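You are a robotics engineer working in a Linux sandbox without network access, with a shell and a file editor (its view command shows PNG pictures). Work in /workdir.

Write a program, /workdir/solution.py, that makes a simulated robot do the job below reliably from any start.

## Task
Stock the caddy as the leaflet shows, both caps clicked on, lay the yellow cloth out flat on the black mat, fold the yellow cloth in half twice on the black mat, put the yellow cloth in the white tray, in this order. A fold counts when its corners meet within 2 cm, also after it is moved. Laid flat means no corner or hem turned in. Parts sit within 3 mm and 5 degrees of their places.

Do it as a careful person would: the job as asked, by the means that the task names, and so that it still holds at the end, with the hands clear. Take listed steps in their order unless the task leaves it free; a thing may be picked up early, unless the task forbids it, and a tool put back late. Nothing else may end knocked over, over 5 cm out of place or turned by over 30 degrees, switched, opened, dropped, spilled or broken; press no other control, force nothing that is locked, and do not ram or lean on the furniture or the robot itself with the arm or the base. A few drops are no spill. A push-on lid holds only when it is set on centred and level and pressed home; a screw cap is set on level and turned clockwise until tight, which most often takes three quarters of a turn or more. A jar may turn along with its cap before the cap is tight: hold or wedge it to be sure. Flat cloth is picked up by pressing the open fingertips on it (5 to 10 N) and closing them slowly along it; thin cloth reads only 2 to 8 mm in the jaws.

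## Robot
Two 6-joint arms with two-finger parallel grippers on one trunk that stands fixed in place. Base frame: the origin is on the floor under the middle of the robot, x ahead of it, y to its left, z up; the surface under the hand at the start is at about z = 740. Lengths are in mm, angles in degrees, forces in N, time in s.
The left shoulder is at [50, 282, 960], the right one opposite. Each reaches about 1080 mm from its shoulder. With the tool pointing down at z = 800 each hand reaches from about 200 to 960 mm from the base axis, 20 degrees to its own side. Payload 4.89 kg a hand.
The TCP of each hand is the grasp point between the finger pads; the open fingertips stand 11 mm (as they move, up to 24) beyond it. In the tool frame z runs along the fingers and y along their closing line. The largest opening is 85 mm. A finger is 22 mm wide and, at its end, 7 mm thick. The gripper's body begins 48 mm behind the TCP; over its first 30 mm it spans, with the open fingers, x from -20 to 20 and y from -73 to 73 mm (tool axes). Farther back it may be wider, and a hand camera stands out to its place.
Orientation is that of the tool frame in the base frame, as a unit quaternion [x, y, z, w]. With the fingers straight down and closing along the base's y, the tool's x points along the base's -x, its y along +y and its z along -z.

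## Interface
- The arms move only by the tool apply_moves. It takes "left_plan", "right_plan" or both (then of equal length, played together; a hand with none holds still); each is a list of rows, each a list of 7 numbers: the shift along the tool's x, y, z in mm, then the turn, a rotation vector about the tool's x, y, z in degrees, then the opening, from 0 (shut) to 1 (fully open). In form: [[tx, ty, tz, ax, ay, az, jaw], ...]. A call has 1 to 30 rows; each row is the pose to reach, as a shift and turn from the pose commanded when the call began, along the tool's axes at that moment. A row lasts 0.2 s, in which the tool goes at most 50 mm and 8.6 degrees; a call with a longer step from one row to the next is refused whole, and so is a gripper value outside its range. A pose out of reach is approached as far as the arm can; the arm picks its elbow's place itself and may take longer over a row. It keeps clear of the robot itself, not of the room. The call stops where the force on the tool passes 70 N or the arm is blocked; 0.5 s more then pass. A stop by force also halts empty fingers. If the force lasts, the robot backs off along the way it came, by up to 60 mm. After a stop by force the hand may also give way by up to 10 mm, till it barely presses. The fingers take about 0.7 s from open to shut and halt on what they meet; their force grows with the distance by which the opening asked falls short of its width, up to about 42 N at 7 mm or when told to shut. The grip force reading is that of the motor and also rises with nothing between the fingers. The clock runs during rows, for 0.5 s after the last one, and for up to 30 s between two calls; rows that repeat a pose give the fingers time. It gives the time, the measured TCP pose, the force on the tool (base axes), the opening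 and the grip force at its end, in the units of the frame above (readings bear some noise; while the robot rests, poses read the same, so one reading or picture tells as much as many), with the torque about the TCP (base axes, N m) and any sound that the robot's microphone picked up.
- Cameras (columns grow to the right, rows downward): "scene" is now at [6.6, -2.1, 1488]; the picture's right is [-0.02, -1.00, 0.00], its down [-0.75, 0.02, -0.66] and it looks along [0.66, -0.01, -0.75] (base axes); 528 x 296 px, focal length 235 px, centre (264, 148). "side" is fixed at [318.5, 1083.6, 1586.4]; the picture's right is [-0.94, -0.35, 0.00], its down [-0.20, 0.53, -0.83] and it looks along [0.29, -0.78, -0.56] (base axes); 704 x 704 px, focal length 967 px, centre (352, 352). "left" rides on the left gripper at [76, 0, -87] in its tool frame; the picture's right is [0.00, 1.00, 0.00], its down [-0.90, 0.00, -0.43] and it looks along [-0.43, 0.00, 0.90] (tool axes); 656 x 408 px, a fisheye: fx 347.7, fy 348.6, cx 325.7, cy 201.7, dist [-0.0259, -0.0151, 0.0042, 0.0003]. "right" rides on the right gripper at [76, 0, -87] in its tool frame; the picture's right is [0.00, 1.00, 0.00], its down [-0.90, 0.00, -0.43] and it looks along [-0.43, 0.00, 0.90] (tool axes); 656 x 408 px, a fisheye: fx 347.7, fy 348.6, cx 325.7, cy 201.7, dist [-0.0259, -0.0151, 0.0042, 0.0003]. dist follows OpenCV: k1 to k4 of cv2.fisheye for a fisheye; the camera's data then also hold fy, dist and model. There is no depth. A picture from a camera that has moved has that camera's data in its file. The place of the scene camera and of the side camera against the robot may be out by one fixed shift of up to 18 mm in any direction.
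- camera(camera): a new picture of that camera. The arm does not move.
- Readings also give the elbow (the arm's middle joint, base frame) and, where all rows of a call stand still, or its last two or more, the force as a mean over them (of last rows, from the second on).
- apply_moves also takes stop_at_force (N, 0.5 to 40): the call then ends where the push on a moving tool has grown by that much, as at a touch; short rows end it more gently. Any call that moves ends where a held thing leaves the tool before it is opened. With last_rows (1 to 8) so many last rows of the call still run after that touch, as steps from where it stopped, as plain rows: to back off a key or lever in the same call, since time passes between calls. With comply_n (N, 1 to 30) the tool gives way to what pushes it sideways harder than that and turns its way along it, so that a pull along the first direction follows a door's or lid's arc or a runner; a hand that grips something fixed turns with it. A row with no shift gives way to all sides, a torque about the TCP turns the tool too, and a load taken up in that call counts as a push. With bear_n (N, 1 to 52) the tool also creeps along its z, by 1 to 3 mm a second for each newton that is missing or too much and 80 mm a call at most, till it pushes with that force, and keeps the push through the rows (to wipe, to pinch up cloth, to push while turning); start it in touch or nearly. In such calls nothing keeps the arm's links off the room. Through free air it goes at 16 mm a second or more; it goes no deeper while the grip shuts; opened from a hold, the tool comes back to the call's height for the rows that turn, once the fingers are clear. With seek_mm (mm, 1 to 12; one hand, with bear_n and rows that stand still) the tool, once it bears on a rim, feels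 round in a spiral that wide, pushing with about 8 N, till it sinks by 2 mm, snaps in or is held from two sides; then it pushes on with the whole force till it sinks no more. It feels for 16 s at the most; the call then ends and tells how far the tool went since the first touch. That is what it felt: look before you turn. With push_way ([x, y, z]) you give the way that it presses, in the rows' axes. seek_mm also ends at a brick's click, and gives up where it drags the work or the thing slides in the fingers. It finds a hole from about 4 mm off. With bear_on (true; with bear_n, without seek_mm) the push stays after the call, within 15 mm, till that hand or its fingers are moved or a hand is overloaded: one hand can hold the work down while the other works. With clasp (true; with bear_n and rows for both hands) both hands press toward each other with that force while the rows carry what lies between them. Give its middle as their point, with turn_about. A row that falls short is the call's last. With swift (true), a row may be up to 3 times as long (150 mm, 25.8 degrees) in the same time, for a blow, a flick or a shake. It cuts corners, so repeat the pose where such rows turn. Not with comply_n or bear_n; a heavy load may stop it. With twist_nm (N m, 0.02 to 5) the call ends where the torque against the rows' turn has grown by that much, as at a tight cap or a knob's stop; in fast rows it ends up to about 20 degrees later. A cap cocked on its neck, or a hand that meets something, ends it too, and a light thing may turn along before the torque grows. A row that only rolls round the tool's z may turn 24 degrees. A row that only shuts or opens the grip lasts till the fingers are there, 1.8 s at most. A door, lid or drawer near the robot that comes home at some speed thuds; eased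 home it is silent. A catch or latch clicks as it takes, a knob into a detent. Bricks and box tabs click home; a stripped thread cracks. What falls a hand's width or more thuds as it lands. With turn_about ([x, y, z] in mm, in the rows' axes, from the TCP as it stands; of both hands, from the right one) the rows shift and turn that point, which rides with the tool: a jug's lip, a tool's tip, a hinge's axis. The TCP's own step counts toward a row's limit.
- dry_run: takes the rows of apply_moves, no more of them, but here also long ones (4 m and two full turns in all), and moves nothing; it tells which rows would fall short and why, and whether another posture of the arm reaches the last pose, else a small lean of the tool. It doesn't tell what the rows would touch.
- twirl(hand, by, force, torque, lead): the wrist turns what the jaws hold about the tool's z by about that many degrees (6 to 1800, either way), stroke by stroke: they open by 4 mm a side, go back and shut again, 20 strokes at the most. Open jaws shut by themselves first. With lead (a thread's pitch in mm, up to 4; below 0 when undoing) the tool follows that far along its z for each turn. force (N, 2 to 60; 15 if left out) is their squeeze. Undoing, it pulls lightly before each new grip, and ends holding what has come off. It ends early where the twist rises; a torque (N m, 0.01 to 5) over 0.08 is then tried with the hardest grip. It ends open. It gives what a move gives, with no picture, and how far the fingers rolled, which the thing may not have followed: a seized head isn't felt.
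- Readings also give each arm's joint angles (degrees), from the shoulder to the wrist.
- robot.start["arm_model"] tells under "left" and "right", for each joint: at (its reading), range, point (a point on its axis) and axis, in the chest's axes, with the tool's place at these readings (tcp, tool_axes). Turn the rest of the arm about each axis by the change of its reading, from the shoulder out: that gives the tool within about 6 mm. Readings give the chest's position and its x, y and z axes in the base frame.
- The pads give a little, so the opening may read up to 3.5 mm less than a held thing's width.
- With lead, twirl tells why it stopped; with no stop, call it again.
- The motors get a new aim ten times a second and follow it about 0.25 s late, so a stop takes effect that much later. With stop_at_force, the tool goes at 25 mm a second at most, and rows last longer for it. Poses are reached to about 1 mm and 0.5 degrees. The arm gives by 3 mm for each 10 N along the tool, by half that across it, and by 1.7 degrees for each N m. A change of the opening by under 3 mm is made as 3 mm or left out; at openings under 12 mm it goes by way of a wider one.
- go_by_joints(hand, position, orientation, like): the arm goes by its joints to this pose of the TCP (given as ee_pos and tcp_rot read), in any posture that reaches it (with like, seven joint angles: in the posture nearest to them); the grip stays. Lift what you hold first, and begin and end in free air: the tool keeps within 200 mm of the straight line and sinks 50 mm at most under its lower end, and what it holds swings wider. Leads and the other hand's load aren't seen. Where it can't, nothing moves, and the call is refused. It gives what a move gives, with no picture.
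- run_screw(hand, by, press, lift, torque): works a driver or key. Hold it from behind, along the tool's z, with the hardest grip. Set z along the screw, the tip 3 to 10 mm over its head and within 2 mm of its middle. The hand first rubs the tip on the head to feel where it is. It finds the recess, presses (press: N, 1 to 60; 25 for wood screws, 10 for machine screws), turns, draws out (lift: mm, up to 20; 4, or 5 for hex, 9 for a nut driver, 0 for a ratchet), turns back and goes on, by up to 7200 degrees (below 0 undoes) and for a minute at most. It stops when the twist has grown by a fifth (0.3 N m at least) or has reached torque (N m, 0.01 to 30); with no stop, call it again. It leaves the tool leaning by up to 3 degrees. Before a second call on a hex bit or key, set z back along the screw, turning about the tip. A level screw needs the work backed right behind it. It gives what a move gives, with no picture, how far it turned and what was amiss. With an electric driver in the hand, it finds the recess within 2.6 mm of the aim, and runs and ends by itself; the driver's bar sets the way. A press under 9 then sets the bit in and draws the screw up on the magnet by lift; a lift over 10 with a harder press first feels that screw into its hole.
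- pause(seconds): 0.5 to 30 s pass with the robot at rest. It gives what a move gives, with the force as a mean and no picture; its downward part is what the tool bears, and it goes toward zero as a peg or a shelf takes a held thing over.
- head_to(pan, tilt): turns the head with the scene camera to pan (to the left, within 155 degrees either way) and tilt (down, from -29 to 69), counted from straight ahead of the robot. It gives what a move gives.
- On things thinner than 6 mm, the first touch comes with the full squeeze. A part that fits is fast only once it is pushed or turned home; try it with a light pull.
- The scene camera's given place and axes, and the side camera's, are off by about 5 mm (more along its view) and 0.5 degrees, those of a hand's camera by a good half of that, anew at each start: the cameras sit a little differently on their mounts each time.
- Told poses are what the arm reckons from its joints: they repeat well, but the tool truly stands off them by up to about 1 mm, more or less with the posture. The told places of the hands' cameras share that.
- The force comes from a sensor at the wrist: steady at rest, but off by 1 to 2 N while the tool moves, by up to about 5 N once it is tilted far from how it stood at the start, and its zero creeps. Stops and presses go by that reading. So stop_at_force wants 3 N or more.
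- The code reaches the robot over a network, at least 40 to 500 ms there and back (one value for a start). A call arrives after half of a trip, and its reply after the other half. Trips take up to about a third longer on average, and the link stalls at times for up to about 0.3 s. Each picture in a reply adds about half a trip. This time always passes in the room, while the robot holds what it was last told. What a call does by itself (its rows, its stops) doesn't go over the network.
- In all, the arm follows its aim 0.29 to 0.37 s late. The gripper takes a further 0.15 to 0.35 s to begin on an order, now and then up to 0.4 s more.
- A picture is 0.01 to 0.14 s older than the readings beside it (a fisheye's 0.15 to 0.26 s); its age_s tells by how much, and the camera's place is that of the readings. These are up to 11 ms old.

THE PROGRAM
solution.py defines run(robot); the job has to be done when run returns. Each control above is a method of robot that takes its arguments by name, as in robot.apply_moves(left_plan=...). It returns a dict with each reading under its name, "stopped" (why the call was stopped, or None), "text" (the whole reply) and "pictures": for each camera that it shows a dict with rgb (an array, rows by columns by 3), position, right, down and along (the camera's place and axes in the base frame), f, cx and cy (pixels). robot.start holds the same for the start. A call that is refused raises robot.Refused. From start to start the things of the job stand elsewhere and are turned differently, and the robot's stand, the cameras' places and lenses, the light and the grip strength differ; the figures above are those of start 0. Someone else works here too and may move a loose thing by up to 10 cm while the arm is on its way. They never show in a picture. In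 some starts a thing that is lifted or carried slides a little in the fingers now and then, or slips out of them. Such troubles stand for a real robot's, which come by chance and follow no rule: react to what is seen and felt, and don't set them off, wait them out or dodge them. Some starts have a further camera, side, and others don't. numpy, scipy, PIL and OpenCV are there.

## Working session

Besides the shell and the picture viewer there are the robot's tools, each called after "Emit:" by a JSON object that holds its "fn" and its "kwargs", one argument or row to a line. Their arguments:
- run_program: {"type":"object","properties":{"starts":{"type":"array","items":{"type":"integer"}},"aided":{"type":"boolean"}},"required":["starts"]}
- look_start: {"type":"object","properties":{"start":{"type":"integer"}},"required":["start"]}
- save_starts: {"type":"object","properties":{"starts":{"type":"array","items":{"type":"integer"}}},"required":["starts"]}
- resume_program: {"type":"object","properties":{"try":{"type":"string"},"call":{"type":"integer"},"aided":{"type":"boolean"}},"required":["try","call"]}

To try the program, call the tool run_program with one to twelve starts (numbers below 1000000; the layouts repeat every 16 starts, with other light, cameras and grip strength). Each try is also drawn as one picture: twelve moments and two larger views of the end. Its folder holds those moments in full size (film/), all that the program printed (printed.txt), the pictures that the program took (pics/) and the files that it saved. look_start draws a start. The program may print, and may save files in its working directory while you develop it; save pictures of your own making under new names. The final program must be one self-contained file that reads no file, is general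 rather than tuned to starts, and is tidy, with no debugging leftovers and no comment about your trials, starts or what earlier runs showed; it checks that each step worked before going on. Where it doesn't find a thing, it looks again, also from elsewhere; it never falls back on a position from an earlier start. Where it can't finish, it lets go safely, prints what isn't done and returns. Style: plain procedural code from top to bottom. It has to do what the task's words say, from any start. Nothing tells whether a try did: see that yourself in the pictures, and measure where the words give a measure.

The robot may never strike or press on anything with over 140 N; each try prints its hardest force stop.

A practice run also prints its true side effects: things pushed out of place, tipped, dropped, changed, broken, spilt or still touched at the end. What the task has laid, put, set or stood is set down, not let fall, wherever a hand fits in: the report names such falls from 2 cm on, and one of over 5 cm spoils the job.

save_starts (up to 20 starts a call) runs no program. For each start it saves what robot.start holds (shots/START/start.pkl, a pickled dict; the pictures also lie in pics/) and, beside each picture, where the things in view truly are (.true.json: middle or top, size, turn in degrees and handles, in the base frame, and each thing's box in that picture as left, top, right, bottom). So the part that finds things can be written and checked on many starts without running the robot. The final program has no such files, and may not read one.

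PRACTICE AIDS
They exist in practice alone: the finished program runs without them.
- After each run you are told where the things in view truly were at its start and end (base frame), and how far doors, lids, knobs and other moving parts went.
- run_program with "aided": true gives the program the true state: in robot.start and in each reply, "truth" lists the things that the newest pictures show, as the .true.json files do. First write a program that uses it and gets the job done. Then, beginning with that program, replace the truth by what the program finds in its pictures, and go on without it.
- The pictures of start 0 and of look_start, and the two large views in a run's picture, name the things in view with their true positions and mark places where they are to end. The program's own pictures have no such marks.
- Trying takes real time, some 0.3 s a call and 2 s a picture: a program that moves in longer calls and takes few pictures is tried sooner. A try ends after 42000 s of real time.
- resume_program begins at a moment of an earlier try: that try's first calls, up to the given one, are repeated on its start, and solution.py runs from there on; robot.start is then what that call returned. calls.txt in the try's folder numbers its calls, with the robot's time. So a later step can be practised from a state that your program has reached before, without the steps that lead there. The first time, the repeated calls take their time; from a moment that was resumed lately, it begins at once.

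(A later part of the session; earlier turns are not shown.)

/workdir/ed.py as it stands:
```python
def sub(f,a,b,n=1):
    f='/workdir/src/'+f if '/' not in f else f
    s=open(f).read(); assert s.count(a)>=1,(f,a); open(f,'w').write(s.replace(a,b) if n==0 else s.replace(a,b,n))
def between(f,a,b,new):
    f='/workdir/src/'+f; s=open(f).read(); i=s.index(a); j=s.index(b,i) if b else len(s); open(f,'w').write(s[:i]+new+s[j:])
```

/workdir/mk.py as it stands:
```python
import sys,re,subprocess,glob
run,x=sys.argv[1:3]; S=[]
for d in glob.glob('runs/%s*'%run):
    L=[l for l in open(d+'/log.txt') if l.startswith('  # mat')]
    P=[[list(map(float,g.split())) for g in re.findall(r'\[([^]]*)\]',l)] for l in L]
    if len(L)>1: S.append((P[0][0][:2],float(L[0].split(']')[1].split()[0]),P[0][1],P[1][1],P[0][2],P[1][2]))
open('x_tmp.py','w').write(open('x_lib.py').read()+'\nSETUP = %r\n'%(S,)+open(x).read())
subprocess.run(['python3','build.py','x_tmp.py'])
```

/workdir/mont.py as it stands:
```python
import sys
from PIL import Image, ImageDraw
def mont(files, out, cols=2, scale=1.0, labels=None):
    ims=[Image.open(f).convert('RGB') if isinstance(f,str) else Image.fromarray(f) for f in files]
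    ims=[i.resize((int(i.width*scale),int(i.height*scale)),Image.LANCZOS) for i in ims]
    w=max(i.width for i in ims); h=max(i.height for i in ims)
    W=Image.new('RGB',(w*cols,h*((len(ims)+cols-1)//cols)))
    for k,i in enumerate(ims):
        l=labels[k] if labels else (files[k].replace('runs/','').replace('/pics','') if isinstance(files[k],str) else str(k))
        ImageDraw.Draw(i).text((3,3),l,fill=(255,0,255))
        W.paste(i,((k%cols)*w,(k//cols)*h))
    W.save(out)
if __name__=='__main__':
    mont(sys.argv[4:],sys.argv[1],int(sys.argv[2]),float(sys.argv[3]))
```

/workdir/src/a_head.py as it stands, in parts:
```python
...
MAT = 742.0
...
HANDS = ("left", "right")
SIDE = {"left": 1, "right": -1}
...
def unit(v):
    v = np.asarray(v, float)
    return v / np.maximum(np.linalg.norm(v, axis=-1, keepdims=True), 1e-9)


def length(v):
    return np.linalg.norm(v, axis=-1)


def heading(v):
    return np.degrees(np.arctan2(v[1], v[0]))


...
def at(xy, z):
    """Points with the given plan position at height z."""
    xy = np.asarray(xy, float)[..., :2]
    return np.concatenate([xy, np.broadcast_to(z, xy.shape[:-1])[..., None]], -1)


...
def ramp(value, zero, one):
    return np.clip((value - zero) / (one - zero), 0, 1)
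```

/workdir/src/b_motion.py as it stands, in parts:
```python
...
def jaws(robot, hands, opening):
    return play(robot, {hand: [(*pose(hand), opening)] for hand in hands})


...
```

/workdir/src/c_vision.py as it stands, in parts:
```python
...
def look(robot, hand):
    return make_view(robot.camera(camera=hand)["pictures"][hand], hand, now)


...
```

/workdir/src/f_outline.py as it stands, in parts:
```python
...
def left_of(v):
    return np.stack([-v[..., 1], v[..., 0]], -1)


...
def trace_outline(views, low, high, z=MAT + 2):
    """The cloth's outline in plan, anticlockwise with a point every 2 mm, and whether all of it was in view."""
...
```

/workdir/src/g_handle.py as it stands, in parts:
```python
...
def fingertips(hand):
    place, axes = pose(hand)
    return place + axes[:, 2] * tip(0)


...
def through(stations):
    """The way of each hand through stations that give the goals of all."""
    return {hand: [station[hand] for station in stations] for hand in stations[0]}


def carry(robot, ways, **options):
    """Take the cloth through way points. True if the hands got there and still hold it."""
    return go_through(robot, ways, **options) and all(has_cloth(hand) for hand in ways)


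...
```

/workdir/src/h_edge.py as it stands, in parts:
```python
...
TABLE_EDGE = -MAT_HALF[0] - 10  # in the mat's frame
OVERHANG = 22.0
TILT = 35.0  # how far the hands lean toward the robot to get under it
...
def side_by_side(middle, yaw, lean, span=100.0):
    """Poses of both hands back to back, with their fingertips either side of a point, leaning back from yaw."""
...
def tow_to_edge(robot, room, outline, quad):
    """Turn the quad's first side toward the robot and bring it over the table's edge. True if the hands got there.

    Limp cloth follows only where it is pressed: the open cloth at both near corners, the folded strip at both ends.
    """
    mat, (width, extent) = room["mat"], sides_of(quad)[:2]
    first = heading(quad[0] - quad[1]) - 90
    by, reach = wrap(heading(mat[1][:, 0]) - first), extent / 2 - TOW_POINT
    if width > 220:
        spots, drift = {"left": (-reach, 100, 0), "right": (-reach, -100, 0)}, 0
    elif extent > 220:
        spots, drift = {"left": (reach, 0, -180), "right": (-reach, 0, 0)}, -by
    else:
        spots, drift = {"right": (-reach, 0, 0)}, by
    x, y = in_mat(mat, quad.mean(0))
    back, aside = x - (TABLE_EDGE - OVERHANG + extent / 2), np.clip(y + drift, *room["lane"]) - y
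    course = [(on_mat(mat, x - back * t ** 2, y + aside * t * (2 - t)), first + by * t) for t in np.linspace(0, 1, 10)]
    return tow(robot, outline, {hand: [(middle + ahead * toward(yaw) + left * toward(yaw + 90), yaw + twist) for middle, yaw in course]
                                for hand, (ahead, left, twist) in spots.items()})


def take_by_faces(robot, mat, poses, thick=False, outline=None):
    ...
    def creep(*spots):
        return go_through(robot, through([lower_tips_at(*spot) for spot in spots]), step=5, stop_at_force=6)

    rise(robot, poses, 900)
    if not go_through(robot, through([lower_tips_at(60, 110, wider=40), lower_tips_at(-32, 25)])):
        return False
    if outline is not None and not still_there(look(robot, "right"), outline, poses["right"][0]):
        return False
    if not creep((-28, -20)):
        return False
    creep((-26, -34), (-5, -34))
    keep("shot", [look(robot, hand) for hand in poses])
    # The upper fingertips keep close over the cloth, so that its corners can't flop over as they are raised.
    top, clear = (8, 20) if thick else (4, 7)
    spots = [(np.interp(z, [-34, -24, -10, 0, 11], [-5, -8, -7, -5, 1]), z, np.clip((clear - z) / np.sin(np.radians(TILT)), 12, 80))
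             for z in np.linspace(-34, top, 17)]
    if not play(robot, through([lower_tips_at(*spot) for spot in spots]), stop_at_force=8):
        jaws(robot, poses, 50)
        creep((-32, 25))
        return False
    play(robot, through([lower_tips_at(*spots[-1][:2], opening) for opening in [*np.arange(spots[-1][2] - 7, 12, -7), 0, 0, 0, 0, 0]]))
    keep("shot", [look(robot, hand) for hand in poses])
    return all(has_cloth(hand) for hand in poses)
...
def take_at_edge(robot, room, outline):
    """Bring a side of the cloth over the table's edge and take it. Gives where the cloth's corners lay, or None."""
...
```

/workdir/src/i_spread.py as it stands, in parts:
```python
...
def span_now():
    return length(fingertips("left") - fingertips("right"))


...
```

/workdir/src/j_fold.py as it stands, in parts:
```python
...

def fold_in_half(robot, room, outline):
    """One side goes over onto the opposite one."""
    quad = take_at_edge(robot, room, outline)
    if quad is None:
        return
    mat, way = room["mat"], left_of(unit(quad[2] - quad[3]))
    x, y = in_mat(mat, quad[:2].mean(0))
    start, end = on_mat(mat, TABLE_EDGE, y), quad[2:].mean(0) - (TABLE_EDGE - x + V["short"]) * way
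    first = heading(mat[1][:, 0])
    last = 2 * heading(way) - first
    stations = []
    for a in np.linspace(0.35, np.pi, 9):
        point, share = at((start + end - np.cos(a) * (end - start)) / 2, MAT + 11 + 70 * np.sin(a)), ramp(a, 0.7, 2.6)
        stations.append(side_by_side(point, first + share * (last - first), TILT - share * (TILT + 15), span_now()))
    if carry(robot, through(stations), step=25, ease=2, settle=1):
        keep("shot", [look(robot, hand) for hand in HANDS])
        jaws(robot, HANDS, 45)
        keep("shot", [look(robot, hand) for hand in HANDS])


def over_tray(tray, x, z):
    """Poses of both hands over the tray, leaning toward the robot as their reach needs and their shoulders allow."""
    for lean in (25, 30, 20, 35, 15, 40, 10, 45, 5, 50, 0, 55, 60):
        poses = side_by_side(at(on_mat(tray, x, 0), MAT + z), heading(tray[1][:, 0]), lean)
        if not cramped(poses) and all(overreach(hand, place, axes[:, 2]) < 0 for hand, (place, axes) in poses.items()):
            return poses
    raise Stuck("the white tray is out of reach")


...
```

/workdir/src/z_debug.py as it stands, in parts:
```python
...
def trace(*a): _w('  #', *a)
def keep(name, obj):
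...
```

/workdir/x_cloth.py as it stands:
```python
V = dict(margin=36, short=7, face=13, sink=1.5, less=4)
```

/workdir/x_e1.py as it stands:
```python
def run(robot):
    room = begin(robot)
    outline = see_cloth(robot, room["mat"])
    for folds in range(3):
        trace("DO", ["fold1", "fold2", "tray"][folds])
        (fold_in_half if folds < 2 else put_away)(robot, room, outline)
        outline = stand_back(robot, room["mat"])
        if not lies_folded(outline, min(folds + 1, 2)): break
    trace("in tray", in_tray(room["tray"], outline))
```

```bash
cd /workdir && python3 t22.py fold1 088; echo; python3 t22.py fold2 088; echo; python3 summ.py 088; cat dev.py
```

```text
088:224 farmove [[-5, 0, 0], [-5, 0, -1]] in jaws [[-12, 9, 19], [-12, -13, 16]] held [[-16, -7, 31], [-16, 2, 29]] end [[5, -4, 1], [2, 1, 3]] farz [1 0]
088:225 farmove [[-5, 0, 0], [-4, 0, 1]] in jaws [[-14, 4, 20], [-12, -11, 18]] held [[-15, -9, 35], [-15, 4, 30]] end [[8, -3, 2], [3, 1, 1]] farz [0 0]
088:227 farmove [[-11, 4, 0], [-2, 7, 1]] in jaws [[-7, 6, 10], [-14, -3, 20]] held [[-14, -13, 22], [-18, 3, 34]] end [[9, -7, 13], [0, -1, 9]] farz [0 2]
088:229 farmove [[-5, -1, 0], [-4, 0, 1]] in jaws [[-15, 8, 21], [-12, -6, 17]] held [[-19, -9, 35], [-18, 8, 29]] end [[2, -3, 3], [-3, 7, 2]] farz [0 0]
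088:231 farmove [[-10, 4, 0], [-4, 3, 0]] in jaws [[-10, 6, 16], [-13, -10, 17]] held [[-14, -10, 28], [-17, 4, 30]] end [[6, -4, 1], [1, 3, 2]] farz [0 1]
088:232 farmove [[-4, 2, 0], [-1, 2, 0]] in jaws [[-13, 10, 18], [-15, -11, 21]] held [[-16, -7, 30], [-18, 3, 36]] end [[6, -5, 0], [-1, 1, 6]] farz [0 0]
088:233 farmove [[-9, 1, 0], [-3, 1, -1]] in jaws [[-13, 14, 17], [-14, -6, 20]] held [[-9, -3, 31], [-14, 5, 34]] end [[11, -3, 8], [4, 1, 5]] farz [1 1]
088:233 farmove [[-9, 1, 0], [-4, 1, 1]] in jaws [[-11, 6, 15], [-13, -10, 20]] held [[-9, -12, 28], [-20, 1, 33]] end [[13, -9, 0], [-2, -4, 5]] farz [0 0]
088:234 farmove [[-13, 3, 0], [-1, 4, 0]] in jaws [[-11, 9, 16], [-14, -10, 21]] held [[-7, -12, 28], [-16, 2, 36]] end [[15, -11, 0], [0, -5, 2]] farz [0 0]
088:235 farmove [[-4, 0, 0], [-5, -3, 0]] in jaws [[-13, 11, 19], [-11, -10, 16]] held [[-17, -5, 32], [-17, 4, 29]] end [[7, -2, 0], [-1, 2, 8]] farz [0 0]
088:236 farmove [[-8, 4, 0], [0, -1, 0]] in jaws [[-11, 14, 15], [-15, -8, 22]] held [[-8, -4, 28], [-16, 2, 35]] end [[12, -4, 8], [4, 0, 4]] farz [0 0]
088:239 farmove [[-16, 5, 0], [-2, 4, 0]] in jaws [[-12, 11, 16], [-14, -9, 21]] held [[-4, -8, 29], [-15, 1, 35]] end [[18, -7, 0], [3, -2, 6]] farz [0 0]

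088:224 far [[2, 4, 1], [-2, -4, 2]] near [[5, -12, -15], [-2, -12, -4]] jaws [[-11, -17, 12], [-14, -16, 18]] | held [[-5, 4, 1], [-7, -2, 3]] [[-22, 4, 25], [-20, 5, 30]] | end [[-4, 4, 0], [-7, -2, 2]] [[-1, 4, 7], [4, 6, 2]]
088:225 far [[2, 5, 0], [-2, -5, 1]] near [[1, -7, -16], [2, -9, -14]] jaws [[-14, -18, 20], [-14, -21, 22]] | held [[-5, 15, 0], [-9, 10, 5]] [[-20, 3, 37], [-18, 1, 37]] | end [[-4, 15, 0], [-7, 11, 1]] [[7, 5, 4], [13, 3, 3]]
088:227 far [[4, 6, 0], [-4, -6, 12]] near [[5, -17, -6], [2, -16, 4]] jaws [[-9, -19, 13], [-10, -16, 17]] | held [[-1, 2, 0], [-7, -10, 8]] [[-18, -3, 26], [-17, 0, 27]] | end [[-2, 2, 0], [-6, -11, 7]] [[-3, -5, 10], [3, -2, 2]]
088:229 far [[2, 1, 0], [-2, -1, 3]] near [[1, -17, -13], [2, -13, -9]] jaws [[-9, -19, 14], [-10, -14, 15]] | held [[-2, -2, 0], [-5, -3, 7]] [[-23, 2, 26], [-22, 7, 27]] | end [[-2, -2, 0], [-4, -4, 4]] [[0, 4, 8], [2, 8, 8]]
088:231 far [[2, 4, 0], [-2, -4, 1]] near [[3, -20, -14], [2, -20, -12]] jaws [[-12, -17, 15], [-12, -18, 17]] | held [[-2, 2, 0], [-5, -6, 3]] [[-20, 4, 29], [-19, 2, 28]] | end [[-2, 0, 0], [-6, -8, 1]] [[2, 2, 10], [4, 2, 9]]
088:232 far [[3, 3, 0], [-3, -3, 0]] near [[3, -16, -13], [-3, -14, -1]] jaws [[-10, -15, 12], [-12, -9, 18]] | held [[-4, -1, 0], [-9, -8, 1]] [[-19, 7, 26], [-17, 12, 31]] | end [[-4, -1, 0], [-8, -8, 0]] [[2, 6, 7], [8, 11, 0]]
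088:233 far [[2, 6, 1], [-2, -6, 4]] near [[0, -13, -8], [0, -15, -2]] jaws [[-8, -14, 11], [-8, -16, 13]] | held [[-3, 4, 2], [-7, -8, 8]] [[-19, 6, 24], [-18, 4, 25]] | end [[-3, 3, 1], [-5, -9, 2]] [[0, 8, 6], [4, 6, 4]]
088:233 far [[4, 7, 0], [-4, -7, 0]] near [[3, -8, -12], [-4, -5, -6]] jaws [[-9, -19, 13], [-13, -14, 19]] | held [[-3, 4, 0], [-11, -10, 1]] [[-16, -3, 27], [-14, 2, 32]] | end [[-1, 4, 0], [-10, -10, 0]] [[3, -3, 8], [12, 2, 0]]
088:234 far [[5, 8, 0], [-5, -8, 0]] near [[5, -13, -12], [-4, -11, -5]] jaws [[-11, -20, 15], [-15, -16, 22]] | held [[3, 6, 1], [-1, -5, 0]] [[-17, 1, 31], [-14, 4, 37]] | end [[3, 4, 0], [-2, -7, 0]] [[2, -3, 8], [13, 1, 0]]
088:235 far [[2, 5, 0], [-2, -5, 0]] near [[6, -18, -17], [-2, -18, -1]] jaws [[0, -15, -1], [-14, -13, 21]] | held [[-8, -3, 0], [-12, -12, 4]] [[-26, 3, 9], [-20, 6, 32]] | end [[-6, -3, 0], [-4, -11, 1]] [[-6, 4, 18], [10, 5, 0]]
088:236 far [[2, 7, 0], [-2, -7, 8]] near [[10, -7, -14], [1, -10, -2]] jaws [[3, -12, -6], [-17, -17, 16]] | held [[-2, 7, 0], [-6, -5, 10]] [[-22, 7, 9], [-13, 0, 33]] | end [[-2, 6, 0], [-4, -6, 3]] [[-17, 7, 19], [12, 0, 2]]
088:239 far [[4, 10, 0], [-4, -10, 0]] near [[3, -12, -11], [-6, -11, -2]] jaws [[-8, -15, 9], [-14, -13, 23]] | held [[-3, 6, 0], [-8, -12, 2]] [[-22, -5, 23], [-15, 2, 37]] | end [[-2, 6, 0], [-9, -12, 0]] [[-6, 0, 15], [11, 0, 0]]

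224  | open r2 t2 l2 s340 t2 r2 s243 t2 l2 s264 >98@240 | fold1 >99@252g294 l2r2 >49@274g6 | fold2 >50@290g295 l8r2 >26@312g14 | tray >27@330g13 l4r5 >27@355g13
225  | open r2 t2 l2 s334 t2 r2 s252 t2 l2 s262 >99@268 | fold1 >100@280g296 l2r2 >50@302g9 | fold2 >51@319g292 l4r2 >28@342g22 | open r2 t2 SHORT:hover@354 t2 SHORT:hover@361 t14 t2 l2 s234 t2 r2 s253 t9 >87@432 | open r0 r48 r2 t18 t9 t2 l2 s317 t13 >49@500 | open r0 r48 r2 t7 l2 s313 t2 r2 s261 t10 >75@579 | open r0 r48 r3 t4 l0 t2 l2 s287 t10 >32@656 | open r2 t10 l0 t11 l0 t12 t17 >32@730 | open r3 t15 t15 t15
227  | open r2 t11 t2 l2 s330 t2 >49@224 | open r2 t2 l2 s315 t2 r2 s253 t17 >47@292 | open r0 r48 r4 t13 t3 SHORT:hover@320 t10 t16 >25@344 | open r10 t29 t15 t14 t17 >24@386 | open r3 t20 t2 l2 s311 t4 r2 s253 t2 l2 s261 >98@479 | fold1 >98@491g289 l2r2 >50@513g17 | fold2 >50@530g293 l3r3 >26@552g16 | tray >25@566g16 l5r4 >26@591g14
228  | open r2 t3 t16 t6 l2 s277 t2 r2 s392 >31@230 | open r0 r48 r2 t14 t12 t12 t11 >37@281 | open r3 t10 t8 l0 t10 t18 >28@339 | open r4 t4 l2 s304 t13 >42@385 | open r2 t7 l2 s359 t12 >46@431 | open r2 t3 l2 s329 t15 >51@476 | open r0 r48 r3 t11 t7 l2 s228 t14 >43@536 | open r2 >43@549 | open r0 r48 r2 t3 SHORT:hover@571 t12 l2 s265 t3 >56@611 | open r2 t6 l2
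229  | open r2 t2 l2 s359 t2 r2 s254 t2 l2 s260 >99@261 | fold1 >100@277g293 l2r2 >50@299g8 | fold2 >51@317g292 l3r3 >27@339g14 | tray >26@358g17 l5r5 >26@383g15
231  | open r0 r48 r3 t4 l2 s268 t2 r2 s267 t2 l2 s258 >99@273 | fold1 >99@285g294 l2r2 >51@307g7 | fold2 >50@320g291 l2r2 >26@343g16 | tray >27@357g17 l5r4 >26@382g16
232  | open r3 t10 t3 l2 s325 t2 r2 s246 t2 l2 s267 >99@275 | fold1 >99@291g291 l2r2 >49@313g7 | fold2 >50@329g296 l2r2 >27@351g24 | tray >27@369g24 l4r4 >27@394g25
233  | open r3 t5 l5 s309 t2 r2 s227 t2 l2 s254 >98@237 | fold1 >99@249g289 l2r2 >49@271g13 | fold2 >50@284g293 l3r3 >27@306g18 | open r0 r48 r2 t6 l2 s310 t2 r2 s256 t2 l2 s263 >99@404 | fold1 >98@417g293 l2r2 >50@439g16 | fold2 >52@452g299 l3r3 >26@474g26 | open r0 r48 r3 t18 t8 t19 t13 >19@526 | open r2 t2 l2 s343 t15 >59@571 | open r0 r48 r0 r2 t19 t21 t11 t10 >31@631 | open r3 t13 t15 t13 t13 >47@673 | open r2 t2 l2 s285 t16 >40@718 | open r0 r48 r9 t24 t18 t19 t4 l2
234  | open r4 t12 t2 l2 s272 t2 r2 s225 t2 l2 s256 >98@272 | fold1 >98@284g294 l2r2 >50@306g18 | fold2 >51@322g300 l2r2 >26@344g17 | tray >27@362g24 >27@378g26 l4r4 >27@403g24
235  | open r4 t2 l2 s302 t2 r2 s252 t2 l2 s260 >100@243 | fold1 >99@255g290 l2r2 >51@277g8 | fold2 >50@291g294 l2r3 >28@313g24 | tray >27@327g26 l5r5 >27@352g24
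236  | open r2 t2 l2 s394 >33@191 | open r4 t14 t16 t8 t21 >28@233 | open r3 t5 l2 s289 t2 r2 s254 t3 l2 s258 >95@319 | fold1 >97@331g282 l2r2 >49@353g15 | fold2 >50@370g292 l3r9 >26@394g34 | tray >26@412g33 l4r5 >26@437g33
239  | open r9 t5 l2 s337 t2 r2 s234 t2 l2 s261 >100@248 | fold1 >99@264g290 l2r2 >52@286g20 | fold2 >50@302g301 l2r4 >26@325g23 | tray >26@343g25 l5r4 >26@368g141
import glob,pickle,sys
src=''.join(open(f).read() for f in sorted(glob.glob('/workdir/src/[a-x]_*.py')))
exec(compile(src,'sol','exec'))
np.set_printoptions(precision=2,suppress=True,linewidth=200)
from mont import mont
if 'pose' not in globals():
    def pose(h,r): return np.array(r[h+'_ee_pos'],float),Rotation.from_quat(r[h+'_tcp_rot']).as_matrix()
for h in HANDS: mount[h]=np.zeros(6)
def load(f,hand='left'):
    p,t,r=pickle.load(open(f,'rb'))[:3]; v=make_view(p,hand,r); v['T']={x['name']:x for x in t or []}; return v
def draw(v,P,s=2,box=None,col=(255,0,0)):
    im=cv2.resize((v['rgb']*(.6+.4*v['clear'][...,None])).astype(np.uint8),None,fx=s,fy=s,interpolation=cv2.INTER_CUBIC)
    U=project(v,P)*s+(s-1)/2
    for u in U: cv2.circle(im,tuple(np.round(u).astype(int)),1,col,-1)
    if box:
        c=np.clip(np.round((U.min(0)+U.max(0))/2).astype(int),box,np.array(im.shape[1::-1])-box); im=im[c[1]-box[1]:c[1]+box[1],c[0]-box[0]:c[0]+box[0]]
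    return im
def trace(*a): print(*a)
def keep(*a): pass
def view(d,n):
    f=glob.glob('/workdir/runs/%s/%03d_*.pkl'%(d,n))[0]; hand=f[:-4].split('_')[-1]
    p,t,r,m,ne=pickle.load(open(f,'rb')); mount.update(m); neutral.update(ne); note(r)
    num=lambda g:int(g.split('/')[-1].split('_')[0])
    k=sorted(glob.glob('/workdir/runs/%s/[0-9]*_%s.pkl'%(d,hand)),key=num).index(f)
    ps=[g for g in sorted(glob.glob('/workdir/runs/%s/pics/*_%s.png'%(d,hand)),key=num) if num(g)>0]
    k+=len(ps)-len(glob.glob('/workdir/runs/%s/[0-9]*_%s.pkl'%(d,hand)))
    p['rgb']=cv2.imread(ps[k])[...,::-1].copy()
    v=make_view(p,hand,r); v['T']={x['name']:x for x in t or []}; return v
```

```bash
cd /workdir && cat > t23.py <<'E'
# landing of corners relative to fingertips at release (mat frame)
import sys,re,glob,numpy as np
for d in sorted(sum([glob.glob('runs/%s*'%a) for a in sys.argv[2:]],[])):
    L=open(d+'/log.txt').read().splitlines(); s=int(d.split('start')[1])%16
    yaw=np.radians([-1,2,-4,7,4,3,-7,0,6,2,2,0,3,0,-7,6][s]); R=np.array([[np.cos(yaw),np.sin(yaw),0],[-np.sin(yaw),np.cos(yaw),0],[0,0,1]])
    on=False; S={}; c=None
    I=lambda a:str(np.round(a).astype(int).tolist()).replace(' ','')
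    for l in L+['  # DO']:
        if '# DO' in l:
            if on and 'held' in S and 'end' in S:
                a=S['pre']; o=np.argsort(-a[:,0]); far,near=o[:2],o[2:]
                if sys.argv[1]=='fold1':
                    far=far[np.argsort(-a[far,1])]; near=near[np.argsort(-a[near,1])]
                    print(d[5:].replace('_start',':'),'over',I(ov),'droop',I(a[near]-H*[1,1,0]-[0,0,743]),'jaws',I(S['shut'][near]-H),'land',I((S['end'][near]-G)[:,:2]),'gap',I(S['end'][near]-S['end'][far]))
                else:
                    far=far[np.argsort(a[far,2])]; near=near[np.argsort(a[near,2])]; e=S['end']; ref=e[far].mean(0)*[1,1,0]+[0,0,743]
                    print(d[5:].replace('_start',':'),'over',I(ov),'droop',I(a[near]-H[1]*[1,1,0]-[0,0,743]),'jaws',I(S['shut'][near]-H[1]),'land',I((e[near]-G[1])[:,:2]),'far',I(e[far]-ref),'near',I(e[near]-ref),'max',I(max(np.linalg.norm(p-q) for p in e for q in e)))
            on=sys.argv[1] in l; S={}
        m=re.search(r"'yellow cloth', (\[\[.*?\]\])",l)
        if m: c=np.array(eval(m[1]),float)@R.T
        if not on: continue
        if '# edge' in l: S['pre']=c; ov=np.array(l.split('[')[1].split(']')[0].split(),float)
        if re.search('take_by_faces [5-9] ',l): H=np.array([eval(p) for p in re.findall(r' [lr] (\[.*?\])',l)])@R.T+[14,0,-20]
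        if 'fold_in_half/jaws' in l: G=np.array([eval(p) for p in re.findall(r' [lr] (\[.*?\])',l)])@R.T+[-6.3,0,-23]+(np.array([[0,2.5,0],[0,-2.5,0]])*(1 if sys.argv[1]=='fold1' else -1))
        if 'CAM' in l and 'take_by_faces' in l: S['shut']=c
        if 'CAM' in l and 'fold_in_half' in l and 'held' not in S: S['held']=c
        if '# folded?' in l: S['end']=c
E
python3 t23.py fold1 088; python3 t23.py fold2 088; grep -n "fold_in_half\|take_by_faces" runs/088_start235/log.txt | cut -c1-60 | tail -32
```

```text
088:224 over [20,19] droop [[-19,12,-9],[-18,-15,-7]] jaws [[-12,9,19],[-12,-13,16]] land [[28,10],[23,-11]] gap [[5,-4,0],[2,1,3]]
088:225 over [21,19] droop [[-22,9,-5],[-19,-13,-6]] jaws [[-14,4,20],[-12,-11,18]] land [[30,9],[24,-11]] gap [[8,-3,2],[3,1,1]]
088:227 over [20,21] droop [[-11,10,-14],[-21,-11,-4]] jaws [[-7,6,10],[-14,-3,20]] land [[26,9],[25,-5]] gap [[9,-7,13],[0,-1,7]]
088:229 over [22,19] droop [[-22,12,-9],[-16,-8,5]] jaws [[-15,8,21],[-12,-6,17]] land [[28,11],[22,-5]] gap [[2,-3,3],[-3,7,2]]
088:231 over [20,20] droop [[-18,10,3],[-20,-11,1]] jaws [[-10,6,16],[-13,-10,17]] land [[25,9],[24,-9]] gap [[6,-4,1],[1,3,1]]
088:232 over [21,23] droop [[-17,13,-8],[-21,-15,-11]] jaws [[-13,10,18],[-15,-11,21]] land [[27,10],[23,-10]] gap [[6,-5,0],[-1,1,6]]
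088:233 over [20,21] droop [[-21,14,-3],[-20,-12,-8]] jaws [[-13,14,17],[-14,-6,20]] land [[26,12],[26,-9]] gap [[11,-3,7],[4,1,4]]
088:233 over [18,23] droop [[-18,9,-6],[-20,-13,-7]] jaws [[-11,6,15],[-13,-10,20]] land [[27,7],[25,-11]] gap [[13,-9,0],[-2,-4,5]]
088:234 over [19,21] droop [[-18,12,-6],[-22,-13,-8]] jaws [[-11,9,16],[-14,-10,21]] land [[27,9],[22,-14]] gap [[15,-11,0],[0,-5,2]]
088:235 over [21,20] droop [[-21,13,-9],[-16,-12,-11]] jaws [[-13,11,19],[-11,-10,16]] land [[30,12],[22,-10]] gap [[7,-2,0],[-1,2,8]]
088:236 over [19,20] droop [[-12,14,-14],[-21,-9,-2]] jaws [[-11,14,15],[-15,-8,22]] land [[25,12],[26,-8]] gap [[12,-4,8],[4,0,4]]
088:239 over [18,21] droop [[-17,13,-5],[-17,-14,-13]] jaws [[-12,11,16],[-14,-9,21]] land [[28,10],[24,-10]] gap [[18,-7,0],[3,-2,6]]
088:224 over [24,18] droop [[-9,-20,-15],[-16,-19,-4]] jaws [[-11,-17,12],[-14,-16,18]] land [[25,-19],[30,-17]] far [[2,3,0],[-2,-3,2]] near [[5,3,7],[10,4,2]] max 14
088:225 over [24,22] droop [[-18,-21,-16],[-17,-23,-14]] jaws [[-14,-18,20],[-14,-21,22]] land [[34,-20],[40,-22]] far [[1,2,0],[-1,-2,1]] near [[13,-8,4],[19,-11,3]] max 22
088:227 over [23,18] droop [[-11,-22,-6],[-14,-20,4]] jaws [[-9,-19,13],[-10,-16,17]] land [[21,-23],[26,-21]] far [[2,7,0],[-2,-7,7]] near [[1,0,10],[7,2,2]] max 16
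088:229 over [23,19] droop [[-14,-20,-13],[-12,-16,-9]] jaws [[-9,-19,14],[-10,-14,15]] land [[28,-19],[30,-15]] far [[1,1,0],[-1,-1,4]] near [[3,7,8],[6,11,8]] max 14
088:231 over [23,18] droop [[-13,-21,-14],[-14,-20,-12]] jaws [[-12,-17,15],[-12,-18,17]] land [[27,-20],[29,-20]] far [[2,4,0],[-2,-4,1]] near [[6,6,10],[8,6,9]] max 16
088:232 over [20,16] droop [[-11,-15,-13],[-17,-14,-1]] jaws [[-10,-15,12],[-12,-9,18]] land [[25,-17],[31,-13]] far [[2,3,0],[-2,-3,0]] near [[8,11,7],[14,15,0]] max 24
088:233 over [21,18] droop [[-13,-16,-8],[-13,-18,-2]] jaws [[-8,-14,11],[-8,-16,13]] land [[24,-16],[28,-17]] far [[1,6,1],[-1,-6,2]] near [[4,11,6],[8,10,4]] max 18
088:233 over [22,17] droop [[-14,-20,-12],[-21,-17,-6]] jaws [[-9,-19,13],[-13,-14,19]] land [[24,-23],[34,-18]] far [[5,7,0],[-5,-7,0]] near [[9,1,8],[18,5,0]] max 26
088:234 over [24,19] droop [[-13,-22,-12],[-22,-21,-5]] jaws [[-11,-20,15],[-15,-16,22]] land [[23,-25],[35,-21]] far [[3,6,0],[-3,-6,0]] near [[1,-1,8],[13,3,0]] max 17
088:235 over [22,18] droop [[-7,-16,-17],[-15,-16,-1]] jaws [[0,-15,-1],[-14,-13,21]] land [[20,-17],[36,-16]] far [[0,4,0],[0,-4,1]] near [[-2,11,18],[14,12,0]] max 24
088:236 over [19,17] droop [[-5,-17,-14],[-14,-20,-2]] jaws [[3,-12,-6],[-17,-17,16]] land [[3,-12],[32,-20]] far [[1,6,0],[-1,-6,3]] near [[-14,8,19],[15,0,2]] max 34
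088:239 over [24,17] droop [[-11,-19,-11],[-20,-18,-2]] jaws [[-8,-15,9],[-14,-13,23]] land [[18,-18],[34,-17]] far [[3,9,0],[-3,-9,0]] near [[0,3,15],[16,3,0]] max 23
381:260 CAM left take_side/take_by_faces ('yellow cloth', [[
382:261 CAM right take_side/take_by_faces
383:262 take_side/take_by_faces 17 t509 8s l [439.9, 161.6, 
384:263 take_side/take_by_faces 5 t510 4s l [435.4, 161.9, 7
385:264 CAM left take_side/take_by_faces ('yellow cloth', [[
386:265 CAM right take_side/take_by_faces
388:267 CAM left fold_and_put_away/fold_in_half ('yellow clo
389:268 CAM right fold_and_put_away/fold_in_half ('yellow cl
390:269 fold_in_half/jaws 1 t517 4s l [703.5, 156.5, 775.6] 
391:270 CAM left fold_and_put_away/fold_in_half ('yellow clo
392:271 CAM right fold_and_put_away/fold_in_half
422:292 take_by_faces/go_through 19 t562 2s l [444.0, 135.7,
423:293 CAM right take_side/take_by_faces
427:296 CAM left take_side/take_by_faces ('yellow cloth', [[
428:297 CAM right take_side/take_by_faces
429:298 take_side/take_by_faces 17 t572 9s l [445.5, 135.9, 
430:299 take_side/take_by_faces 6 t574 6s l [437.5, 136.8, 7
431:300 CAM left take_side/take_by_faces ('yellow cloth', [[
432:301 CAM right take_side/take_by_faces
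434:303 CAM left fold_and_put_away/fold_in_half ('yellow clo
435:304 CAM right fold_and_put_away/fold_in_half
436:305 fold_in_half/jaws 1 t580 6s l [701.3, 156.2, 776.1] 
437:306 CAM left fold_and_put_away/fold_in_half ('yellow clo
438:307 CAM right fold_and_put_away/fold_in_half
469:328 take_by_faces/go_through 19 t622 2s l [445.4, 59.4, 
470:329 CAM right take_side/take_by_faces
474:332 CAM left take_side/take_by_faces
475:333 CAM right take_side/take_by_faces
476:334 take_side/take_by_faces 17 t632 9s l [447.0, 59.6, 7
477:335 take_side/take_by_faces 6 t634 9s l [438.6, 60.3, 77
478:336 CAM left take_side/take_by_faces ('yellow cloth', [[
479:337 CAM right take_side/take_by_faces
```

```bash
cd /workdir && cp -r src src_old7 && python3 - <<'E'
from ed import *
between('src/j_fold.py','def fold_in_half','def over_tray','''def corner_at(robot, hand, guess, outward):
    """Where a corner of the cloth lies by now, as the camera of a hand near it shows."""
    outline, _ = trace_outline([look(robot, hand)], guess - 70, guess + 70, MAT + 1)
    if outline is None:
        return guess
    corner = outline[(outline @ outward).argmax()]
    trace("corner", hand, corner, corner - guess)
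    return corner if length(corner - guess) < 35 else guess


def fold_in_half(robot, room, outline):
    """One side goes over onto the opposite one. Past the top of the arc, each hand takes aim at its own corner."""
    quad = take_at_edge(robot, room, outline)
    if quad is None:
        return
    way, span = left_of(unit(quad[2] - quad[3])), span_now()
    starts = np.array([fingertips(hand)[:2] for hand in HANDS])
    beyond, beside = (25, 9.5) if span > 220 else (V["beyond"], 19)  # where the held corners land, from the fingertips
    outward = np.array([side * left_of(way) for side in SIDE.values()])

    def arc(corners, angles):
        ends = corners - beyond * way - beside * outward
        stations = []
        for a in angles:
            left, right = (starts + ends - np.cos(a) * (ends - starts)) / 2
            apart = min(length(left - right), span + 7)
            middle = (left + right) / 2 if span > 220 else right + apart / 2 * unit(left - right)
            stations.append(side_by_side(at(middle, MAT + 11 + 70 * np.sin(a)), heading(left - right) - 90, TILT - ramp(a, 0.7, 2.6) * (TILT + 15), apart))
        return carry(robot, through(stations), step=25, ease=2, settle=1)

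    if arc(quad[:1:-1], np.linspace(0.35, 2.1, 6)):
        corners = np.array([corner_at(robot, *aim) for aim in zip(HANDS, quad[:1:-1], way + outward)])
        if arc(corners, np.linspace(2.45, np.pi, 3)):
            keep("shot", [look(robot, "right")])
            jaws(robot, HANDS, 45)


''')
sub('src/h_edge.py','''    back, aside = x - (TABLE_EDGE - OVERHANG + extent / 2), np.clip(y + drift, *room["lane"]) - y''','''    back, aside = x - (TABLE_EDGE - OVERHANG - V["over"] * (width < 220 < extent) + extent / 2), np.clip(y + drift, *room["lane"]) - y''')
sub('src/h_edge.py','''    creep((-26, -34), (-5, -34))
    keep("shot", [look(robot, hand) for hand in poses])''','''    creep((-26, -34), (V["xs"][0], -34))
    keep("shot", [look(robot, hand) for hand in list(poses)[-1:]])''')
sub('src/h_edge.py','''[-5, -8, -7, -5, 1]''','''V["xs"]''')
sub('src/h_edge.py','''    keep("shot", [look(robot, hand) for hand in poses])
    return all''','''    keep("shot", [look(robot, hand) for hand in list(poses)[-1:]])
    return all''')
E
cat ed.py; cat > setv.sh <<'E'
#!/bin/bash
L="V = dict(face=13, sink=1.5, less=4, $1)"
echo "$L" > x_cloth.py; sed -i "1s/.*/$L/" x_lib.py
E
chmod +x setv.sh; ./setv.sh "beyond=30, over=4, xs=[-5, -8, -7, -5, 1]"; grep -n "def over_tray" src/j_fold.py; python3 mk.py 088 x_e1.py
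```

```text
def sub(f,a,b,n=1):
    f='/workdir/src/'+f if '/' not in f else f
    s=open(f).read(); assert s.count(a)>=1,(f,a); open(f,'w').write(s.replace(a,b) if n==0 else s.replace(a,b,n))
def between(f,a,b,new):
    f='/workdir/src/'+f; s=open(f).read(); i=s.index(a); j=s.index(b,i) if b else len(s); open(f,'w').write(s[:i]+new+s[j:])
25:def over_tray(tray, x, z):
1779 linesTraceback (most recent call last):
  File "<stdin>", line 2, in <module>
  File "/workdir/ed.py", line 5, in between
    f='/workdir/src/'+f; s=open(f).read(); i=s.index(a); j=s.index(b,i) if b else len(s); open(f,'w').write(s[:i]+new+s[j:])
                           ~~~~^^^
FileNotFoundError: [Errno 2] No such file or directory: '/workdir/src/src/j_fold.py'
```

```bash
cd /workdir && python3 - <<'E'
from ed import *
between('j_fold.py','def fold_in_half','def over_tray','''def corner_at(robot, hand, guess, outward):
    """Where a corner of the cloth lies by now, as the camera of a hand near it shows."""
    outline, _ = trace_outline([look(robot, hand)], guess - 70, guess + 70, MAT + 1)
    if outline is None:
        return guess
    corner = outline[(outline @ outward).argmax()]
    trace("corner", hand, corner, corner - guess)
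    return corner if length(corner - guess) < 35 else guess


def fold_in_half(robot, room, outline):
    """One side goes over onto the opposite one. Past the top of the arc, each hand takes aim at its own corner."""
    quad = take_at_edge(robot, room, outline)
    if quad is None:
        return
    way, span = left_of(unit(quad[2] - quad[3])), span_now()
    starts = np.array([fingertips(hand)[:2] for hand in HANDS])
    beyond, beside = (25, 9.5) if span > 220 else (V["beyond"], 19)  # where the held corners land, from the fingertips
    outward = np.array([side * left_of(way) for side in SIDE.values()])

    def arc(corners, angles):
        ends = corners - beyond * way - beside * outward
        stations = []
        for a in angles:
            left, right = (starts + ends - np.cos(a) * (ends - starts)) / 2
            apart = min(length(left - right), span + 7)
            middle = (left + right) / 2 if span > 220 else right + apart / 2 * unit(left - right)
            stations.append(side_by_side(at(middle, MAT + 11 + 70 * np.sin(a)), heading(left - right) - 90, TILT - ramp(a, 0.7, 2.6) * (TILT + 15), apart))
        return carry(robot, through(stations), step=25, ease=2, settle=1)

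    if arc(quad[:1:-1], np.linspace(0.35, 2.1, 6)):
        corners = np.array([corner_at(robot, *aim) for aim in zip(HANDS, quad[:1:-1], way + outward)])
        if arc(corners, np.linspace(2.45, np.pi, 3)):
            keep("shot", [look(robot, "right")])
            jaws(robot, HANDS, 45)


''')
sub('j_fold.py','span + 7)','span + 7 * (span > 220))')
sub('h_edge.py','''    back, aside = x - (TABLE_EDGE - OVERHANG + extent / 2), np.clip(y + drift, *room["lane"]) - y''','''    back, aside = x - (TABLE_EDGE - OVERHANG - V["over"] * (width < 220 < extent) + extent / 2), np.clip(y + drift, *room["lane"]) - y''')
sub('h_edge.py','''    creep((-26, -34), (-5, -34))
    keep("shot", [look(robot, hand) for hand in poses])''','''    creep((-26, -34), (V["xs"][0], -34))
    keep("shot", [look(robot, hand) for hand in list(poses)[-1:]])''')
sub('h_edge.py','''[-5, -8, -7, -5, 1]''','''V["xs"]''')
sub('h_edge.py','''    keep("shot", [look(robot, hand) for hand in poses])
    return all''','''    keep("shot", [look(robot, hand) for hand in list(poses)[-1:]])
    return all''')
E
python3 mk.py 088 x_e1.py
```

```text
1796 lines
```

Emit:
{"fn": "resume_program", "kwargs": {
  "try": "088_start239",
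  "call": 248,
  "aided": true
}}

```text
start 239: the program ran to its end; ended at 715 s after 134 calls; force stops 0; side effects: none; picture: runs/089_start239/film.png
truly, at the start (base frame, mm): cleaning caddy middle [550.0, 444.0, 756.0], turned -81.0 degrees; screen spray middle [352.0, 342.0, 792.0], turned -21.0 degrees; dusting brush middle [625.0, 437.0, 787.0], turned -32.0 degrees; swab tube middle [418.0, 347.0, 773.0], turned 76.0 degrees; spray cap middle [478.0, 422.0, 754.0], turned 66.0 degrees; swab tube top middle [388.0, 451.0, 750.0], turned -26.0 degrees; yellow cloth middle [877.0, -245.0, 762.0], its own corners [[864.0, -262.0, 742.0], [975.0, -243.0, 742.0], [850.0, -294.0, 756.0], [776.0, -287.0, 741.0]], 19% lying open; black mat top [599.0, 79.0, 742.0], turned -84.0 degrees; white tray top [567.0, -291.0, 744.0], turned -84.0 degrees; white tray middle [567.0, -291.0, 752.0], turned -84.0 degrees; bit packet middle [655.0, -463.0, 748.0], turned 2.0 degrees; battery packet middle [535.0, -475.0, 748.0], turned 9.0 degrees; pick tin middle [749.0, -453.0, 748.0], turned -84.0 degrees; leaflet middle [942.0, 180.0, 873.0], turned -82.0 degrees; teal kit box inner wall middle [642.0, -589.0, 741.0], turned to -0.0 degrees (shut 90.0, open 0.0)
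truly, at the end (base frame, mm): cleaning caddy middle [550.0, 444.0, 756.0], turned -81.0 degrees; screen spray middle [543.0, 490.0, 797.0], turned -55.0 degrees; dusting brush middle [550.0, 441.0, 793.0], turned -97.0 degrees; swab tube middle [559.0, 397.0, 779.0], turned 72.0 degrees; spray cap middle [543.0, 490.0, 840.0], turned 141.0 degrees; swab tube top middle [559.0, 397.0, 813.0], turned -36.0 degrees; yellow cloth middle [576.0, -291.0, 748.0], its own corners [[508.0, -362.0, 752.0], [523.0, -372.0, 747.0], [512.0, -368.0, 747.0], [514.0, -368.0, 745.0]], 26% lying open; black mat top [599.0, 79.0, 742.0], turned -84.0 degrees; white tray top [567.0, -291.0, 744.0], turned -84.0 degrees; leaflet middle [942.0, 180.0, 873.0], turned -82.0 degrees
truly, parts that move: teal kit box inner wall turns from 90 (shut) to 0 (open) degrees: -0 at the start, -0 to -0 on the way, -0 at the end; teal kit box right front ear turns from 90 (shut) to 0 (open) degrees: -0 at the start, -0 to -0 on the way, -0 at the end; teal kit box wall top turns from 90 (shut) to 0 (open) degrees: -0 at the start, -0 to -0 on the way, -0 at the end; teal kit box front wall turns from 90 (shut) to 0 (open) degrees: -0 at the start, -0 to -0 on the way, -0 at the end; teal kit box left front ear turns from 90 (shut) to 0 (open) degrees: -0 at the start, -0 to -0 on the way, -0 at the end
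```

Emit:
{"fn": "resume_program", "kwargs": {
  "try": "088_start235",
  "call": 243,
  "aided": true
}}

```text
start 235: the program ran to its end; ended at 688 s after 120 calls; force stops 0; side effects: none; picture: runs/090_start235/film.png
truly, at the start (base frame, mm): cleaning caddy middle [624.0, 347.0, 758.0], turned -39.0 degrees; screen spray middle [757.0, 410.0, 792.0], turned 102.0 degrees; dusting brush middle [837.0, 482.0, 787.0], turned 87.0 degrees; swab tube middle [496.0, 387.0, 773.0], turned -35.0 degrees; spray cap middle [579.0, 457.0, 754.0], turned 111.0 degrees; swab tube top middle [524.0, 451.0, 750.0], turned 31.0 degrees; yellow cloth middle [916.0, -341.0, 761.0], its own corners [[905.0, -341.0, 741.0], [1033.0, -357.0, 742.0], [865.0, -395.0, 768.0], [814.0, -316.0, 741.0]], 22% lying open; black mat top [692.0, 84.0, 742.0], turned -90.0 degrees; white tray top [624.0, -281.0, 744.0], turned -90.0 degrees; bit packet middle [695.0, -461.0, 748.0], turned -4.0 degrees; white tray middle [624.0, -281.0, 752.0], turned -90.0 degrees; pick tin middle [790.0, -460.0, 748.0], turned -90.0 degrees; battery packet middle [575.0, -462.0, 748.0], turned 3.0 degrees; teal kit box inner wall middle [671.0, -585.0, 741.0], turned to -0.0 degrees (shut 90.0, open 0.0); teal kit box wall top middle [671.0, -614.0, 741.0], turned to -0.0 degrees (shut 90.0, open 0.0); teal kit box front wall middle [672.0, -643.0, 741.0], turned to -0.0 degrees (shut 90.0, open 0.0)
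truly, at the end (base frame, mm): cleaning caddy middle [624.0, 347.0, 758.0], turned -39.0 degrees; screen spray middle [588.0, 378.0, 798.0], turned 102.0 degrees; dusting brush middle [626.0, 347.0, 794.0], turned 87.0 degrees; swab tube middle [661.0, 319.0, 781.0], turned -36.0 degrees; spray cap middle [588.0, 379.0, 841.0], turned -59.0 degrees; swab tube top middle [661.0, 319.0, 815.0], turned -170.0 degrees; yellow cloth middle [635.0, -279.0, 748.0], its own corners [[561.0, -343.0, 756.0], [575.0, -356.0, 747.0], [564.0, -349.0, 747.0], [565.0, -349.0, 745.0]], 26% lying open; black mat top [692.0, 84.0, 742.0], turned -90.0 degrees; white tray top [624.0, -281.0, 744.0], turned -90.0 degrees; leaflet middle [1044.0, 153.0, 873.0], turned -92.0 degrees
truly, parts that move: teal kit box inner wall turns from 90 (shut) to 0 (open) degrees: -0 at the start, -0 to -0 on the way, -0 at the end; teal kit box wall top turns from 90 (shut) to 0 (open) degrees: -0 at the start, -0 to -0 on the way, -0 at the end; teal kit box front wall turns from 90 (shut) to 0 (open) degrees: -0 at the start, -0 to -0 on the way, -0 at the end; teal kit box right front ear turns from 90 (shut) to 0 (open) degrees: -0 at the start, -0 to -0 on the way, -0 at the end; teal kit box left front ear turns from 90 (shut) to 0 (open) degrees: -0 at the start, -0 to -0 on the way, -0 at the end
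```

Emit:
{"fn": "resume_program", "kwargs": {
  "try": "088_start234",
  "call": 272,
  "aided": true
}}

```text
start 234: the program ran to its end; ended at 799 s after 73 calls; force stops 0; side effects: none; picture: runs/091_start234/film.png
truly, at the start (base frame, mm): cleaning caddy middle [627.0, 406.0, 756.0], turned -164.0 degrees; screen spray middle [761.0, 353.0, 792.0], turned 1.0 degrees; dusting brush middle [484.0, 330.0, 787.0], turned -70.0 degrees; swab tube middle [700.0, 296.0, 773.0], turned 176.0 degrees; spray cap middle [567.0, 301.0, 754.0], turned 152.0 degrees; swab tube top middle [476.0, 413.0, 750.0], turned 157.0 degrees; yellow cloth middle [932.0, -305.0, 765.0], its own corners [[919.0, -321.0, 742.0], [1030.0, -302.0, 742.0], [907.0, -366.0, 741.0], [839.0, -339.0, 741.0]], 19% lying open; black mat top [652.0, 14.0, 742.0], turned -88.0 degrees; white tray top [597.0, -354.0, 744.0], turned -88.0 degrees; white tray middle [597.0, -354.0, 752.0], turned -88.0 degrees
truly, at the end (base frame, mm): cleaning caddy middle [627.0, 406.0, 756.0], turned -164.0 degrees; screen spray middle [673.0, 419.0, 797.0], turned 2.0 degrees; dusting brush middle [625.0, 404.0, 793.0], turned -70.0 degrees; swab tube middle [583.0, 392.0, 779.0], turned 175.0 degrees; spray cap middle [673.0, 419.0, 840.0], turned 132.0 degrees; swab tube top middle [583.0, 392.0, 813.0], turned 156.0 degrees; yellow cloth middle [609.0, 40.0, 747.0], its own corners [[689.0, -11.0, 755.0], [705.0, 1.0, 743.0], [670.0, -31.0, 745.0], [672.0, -31.0, 743.0]], 29% lying open; black mat top [652.0, 14.0, 742.0], turned -88.0 degrees; white tray top [597.0, -354.0, 744.0], turned -88.0 degrees; leaflet middle [1001.0, 31.0, 873.0], turned -86.0 degrees
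truly, parts that move: teal kit box right front ear turns from 90 (shut) to 0 (open) degrees: -0 at the start, -0 to -0 on the way, -0 at the end; teal kit box inner wall turns from 90 (shut) to 0 (open) degrees: -0 at the start, -0 to -0 on the way, -0 at the end; teal kit box wall top turns from 90 (shut) to 0 (open) degrees: -0 at the start, -0 to -0 on the way, -0 at the end; teal kit box left front ear turns from 90 (shut) to 0 (open) degrees: -0 at the start, -0 to -0 on the way, -0 at the end
```

```bash
cd /workdir && cat > fs.sh <<'E'
#!/bin/bash
R=$(ls runs | tail -$1 | cut -c1-3 | sort -u)
python3 t23.py fold1 $R; python3 t23.py fold2 $R; for r in $R; do python3 summ.py $r; done
E
chmod +x fs.sh; ./fs.sh 3; grep -h "# corner\|folded?" runs/089*/log.txt runs/09[01]*/log.txt
```

```text
089:239 over [21,20] droop [[-20,13,-8],[-17,-13,-13]] jaws [[-13,9,19],[-13,-10,20]] land [[28,11],[27,-10]] gap [[1,1,1],[0,2,6]]
090:235 over [19,19] droop [[-19,14,-7],[-16,-12,-11]] jaws [[-11,13,16],[-12,-10,17]] land [[27,12],[23,-8]] gap [[0,1,1],[-4,5,9]]
091:234 over [18,22] droop [[-19,11,-6],[-22,-11,-8]] jaws [[-12,8,16],[-15,-7,22]] land [[28,9],[24,-11]] gap [[1,-2,2],[-4,2,3]]
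089:239 over [27,24] droop [[-15,-15,-20],[-22,-12,-10]] jaws [[-16,-1,23],[-15,-2,24]] land [[33,-13],[37,-10]] far [[0,1,0],[0,-1,1]] near [[3,7,10],[6,10,2]] max 13
090:235 over [24,24] droop [[-11,-15,-23],[-22,-11,-9]] jaws [[-13,-13,10],[-15,-7,27]] land [[31,-16],[39,-10]] far [[0,1,0],[0,-1,1]] near [[-1,4,13],[7,10,2]] max 15
091:234 over [29,23] droop [[-15,-18,-15],[-21,-8,-7]] jaws [[-4,-7,3],[-20,0,30]] land [[51,-1],[67,10]] far [[1,0,0],[-1,0,2]] near [[19,19,12],[35,31,0]] max 47
239  | fold1 >100@21g290 l2r2 >51@41g6 | fold2 >50@57g292 l3r3 >25@77g13 | tray >27@95g18 >27@111g19 l5r5 >26@134g19
235  | fold1 >99@17g290 l2r2 >50@37g11 | fold2 >51@50g291 l2r9 >26@70g15 | tray >27@85g22 >28@97g24 l5r4 >26@120g21
234  | fold1 >98@17g295 l2r2 >51@37g5 | fold2 >50@53g291 l4r3 >28@73g47
  # corner left [614.64 172.06] [-9.43 -0.38]
  # corner right [ 646.2  -116.09] [-9.96  2.54]
  # folded? 1 [-3.41 -0.79  6.39  9.33] 3.24 4.69
  # corner left [615.94 168.1 ] [-1.97 -1.85]
  # corner right [630.59  24.1 ] [-6.21 -1.21]
  # folded? 2 [-0.3   3.61  4.08  4.24] 5.15 7.59
  # folded? 2 [-2.16  0.13  1.    3.62] 6.76 8.98
  # corner left [718.16 172.54] [-8.84 -0.77]
  # corner right [ 720.92 -115.73] [-8.92  3.75]
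  # folded? 1 [-2.29 -1.69  8.41  8.62] 3.62 5.24
  # corner left [717.   169.17] [-5.07 -0.43]
  # corner right [716.09  27.15] [-7.38  1.75]
  # folded? 2 [-0.99  3.58  6.58  6.96] 6.90 9.82
  # folded? 2 [-1.73 -0.85 -0.42  7.58] 8.01 8.89
  # corner left [669.75 103.61] [-16.28   1.59]
  # corner right [ 686.24 -186.4 ] [-9.23  6.77]
  # folded? 1 [-2.84 -2.68  4.03 12.17] 4.00 5.83
  # corner left [660.3  112.66] [-12.93  -0.07]
  # corner right [669.77 -28.17] [-15.51   2.99]
  # folded? 2 [ 1.1   7.76 13.37 20.32] 17.30 24.52
```

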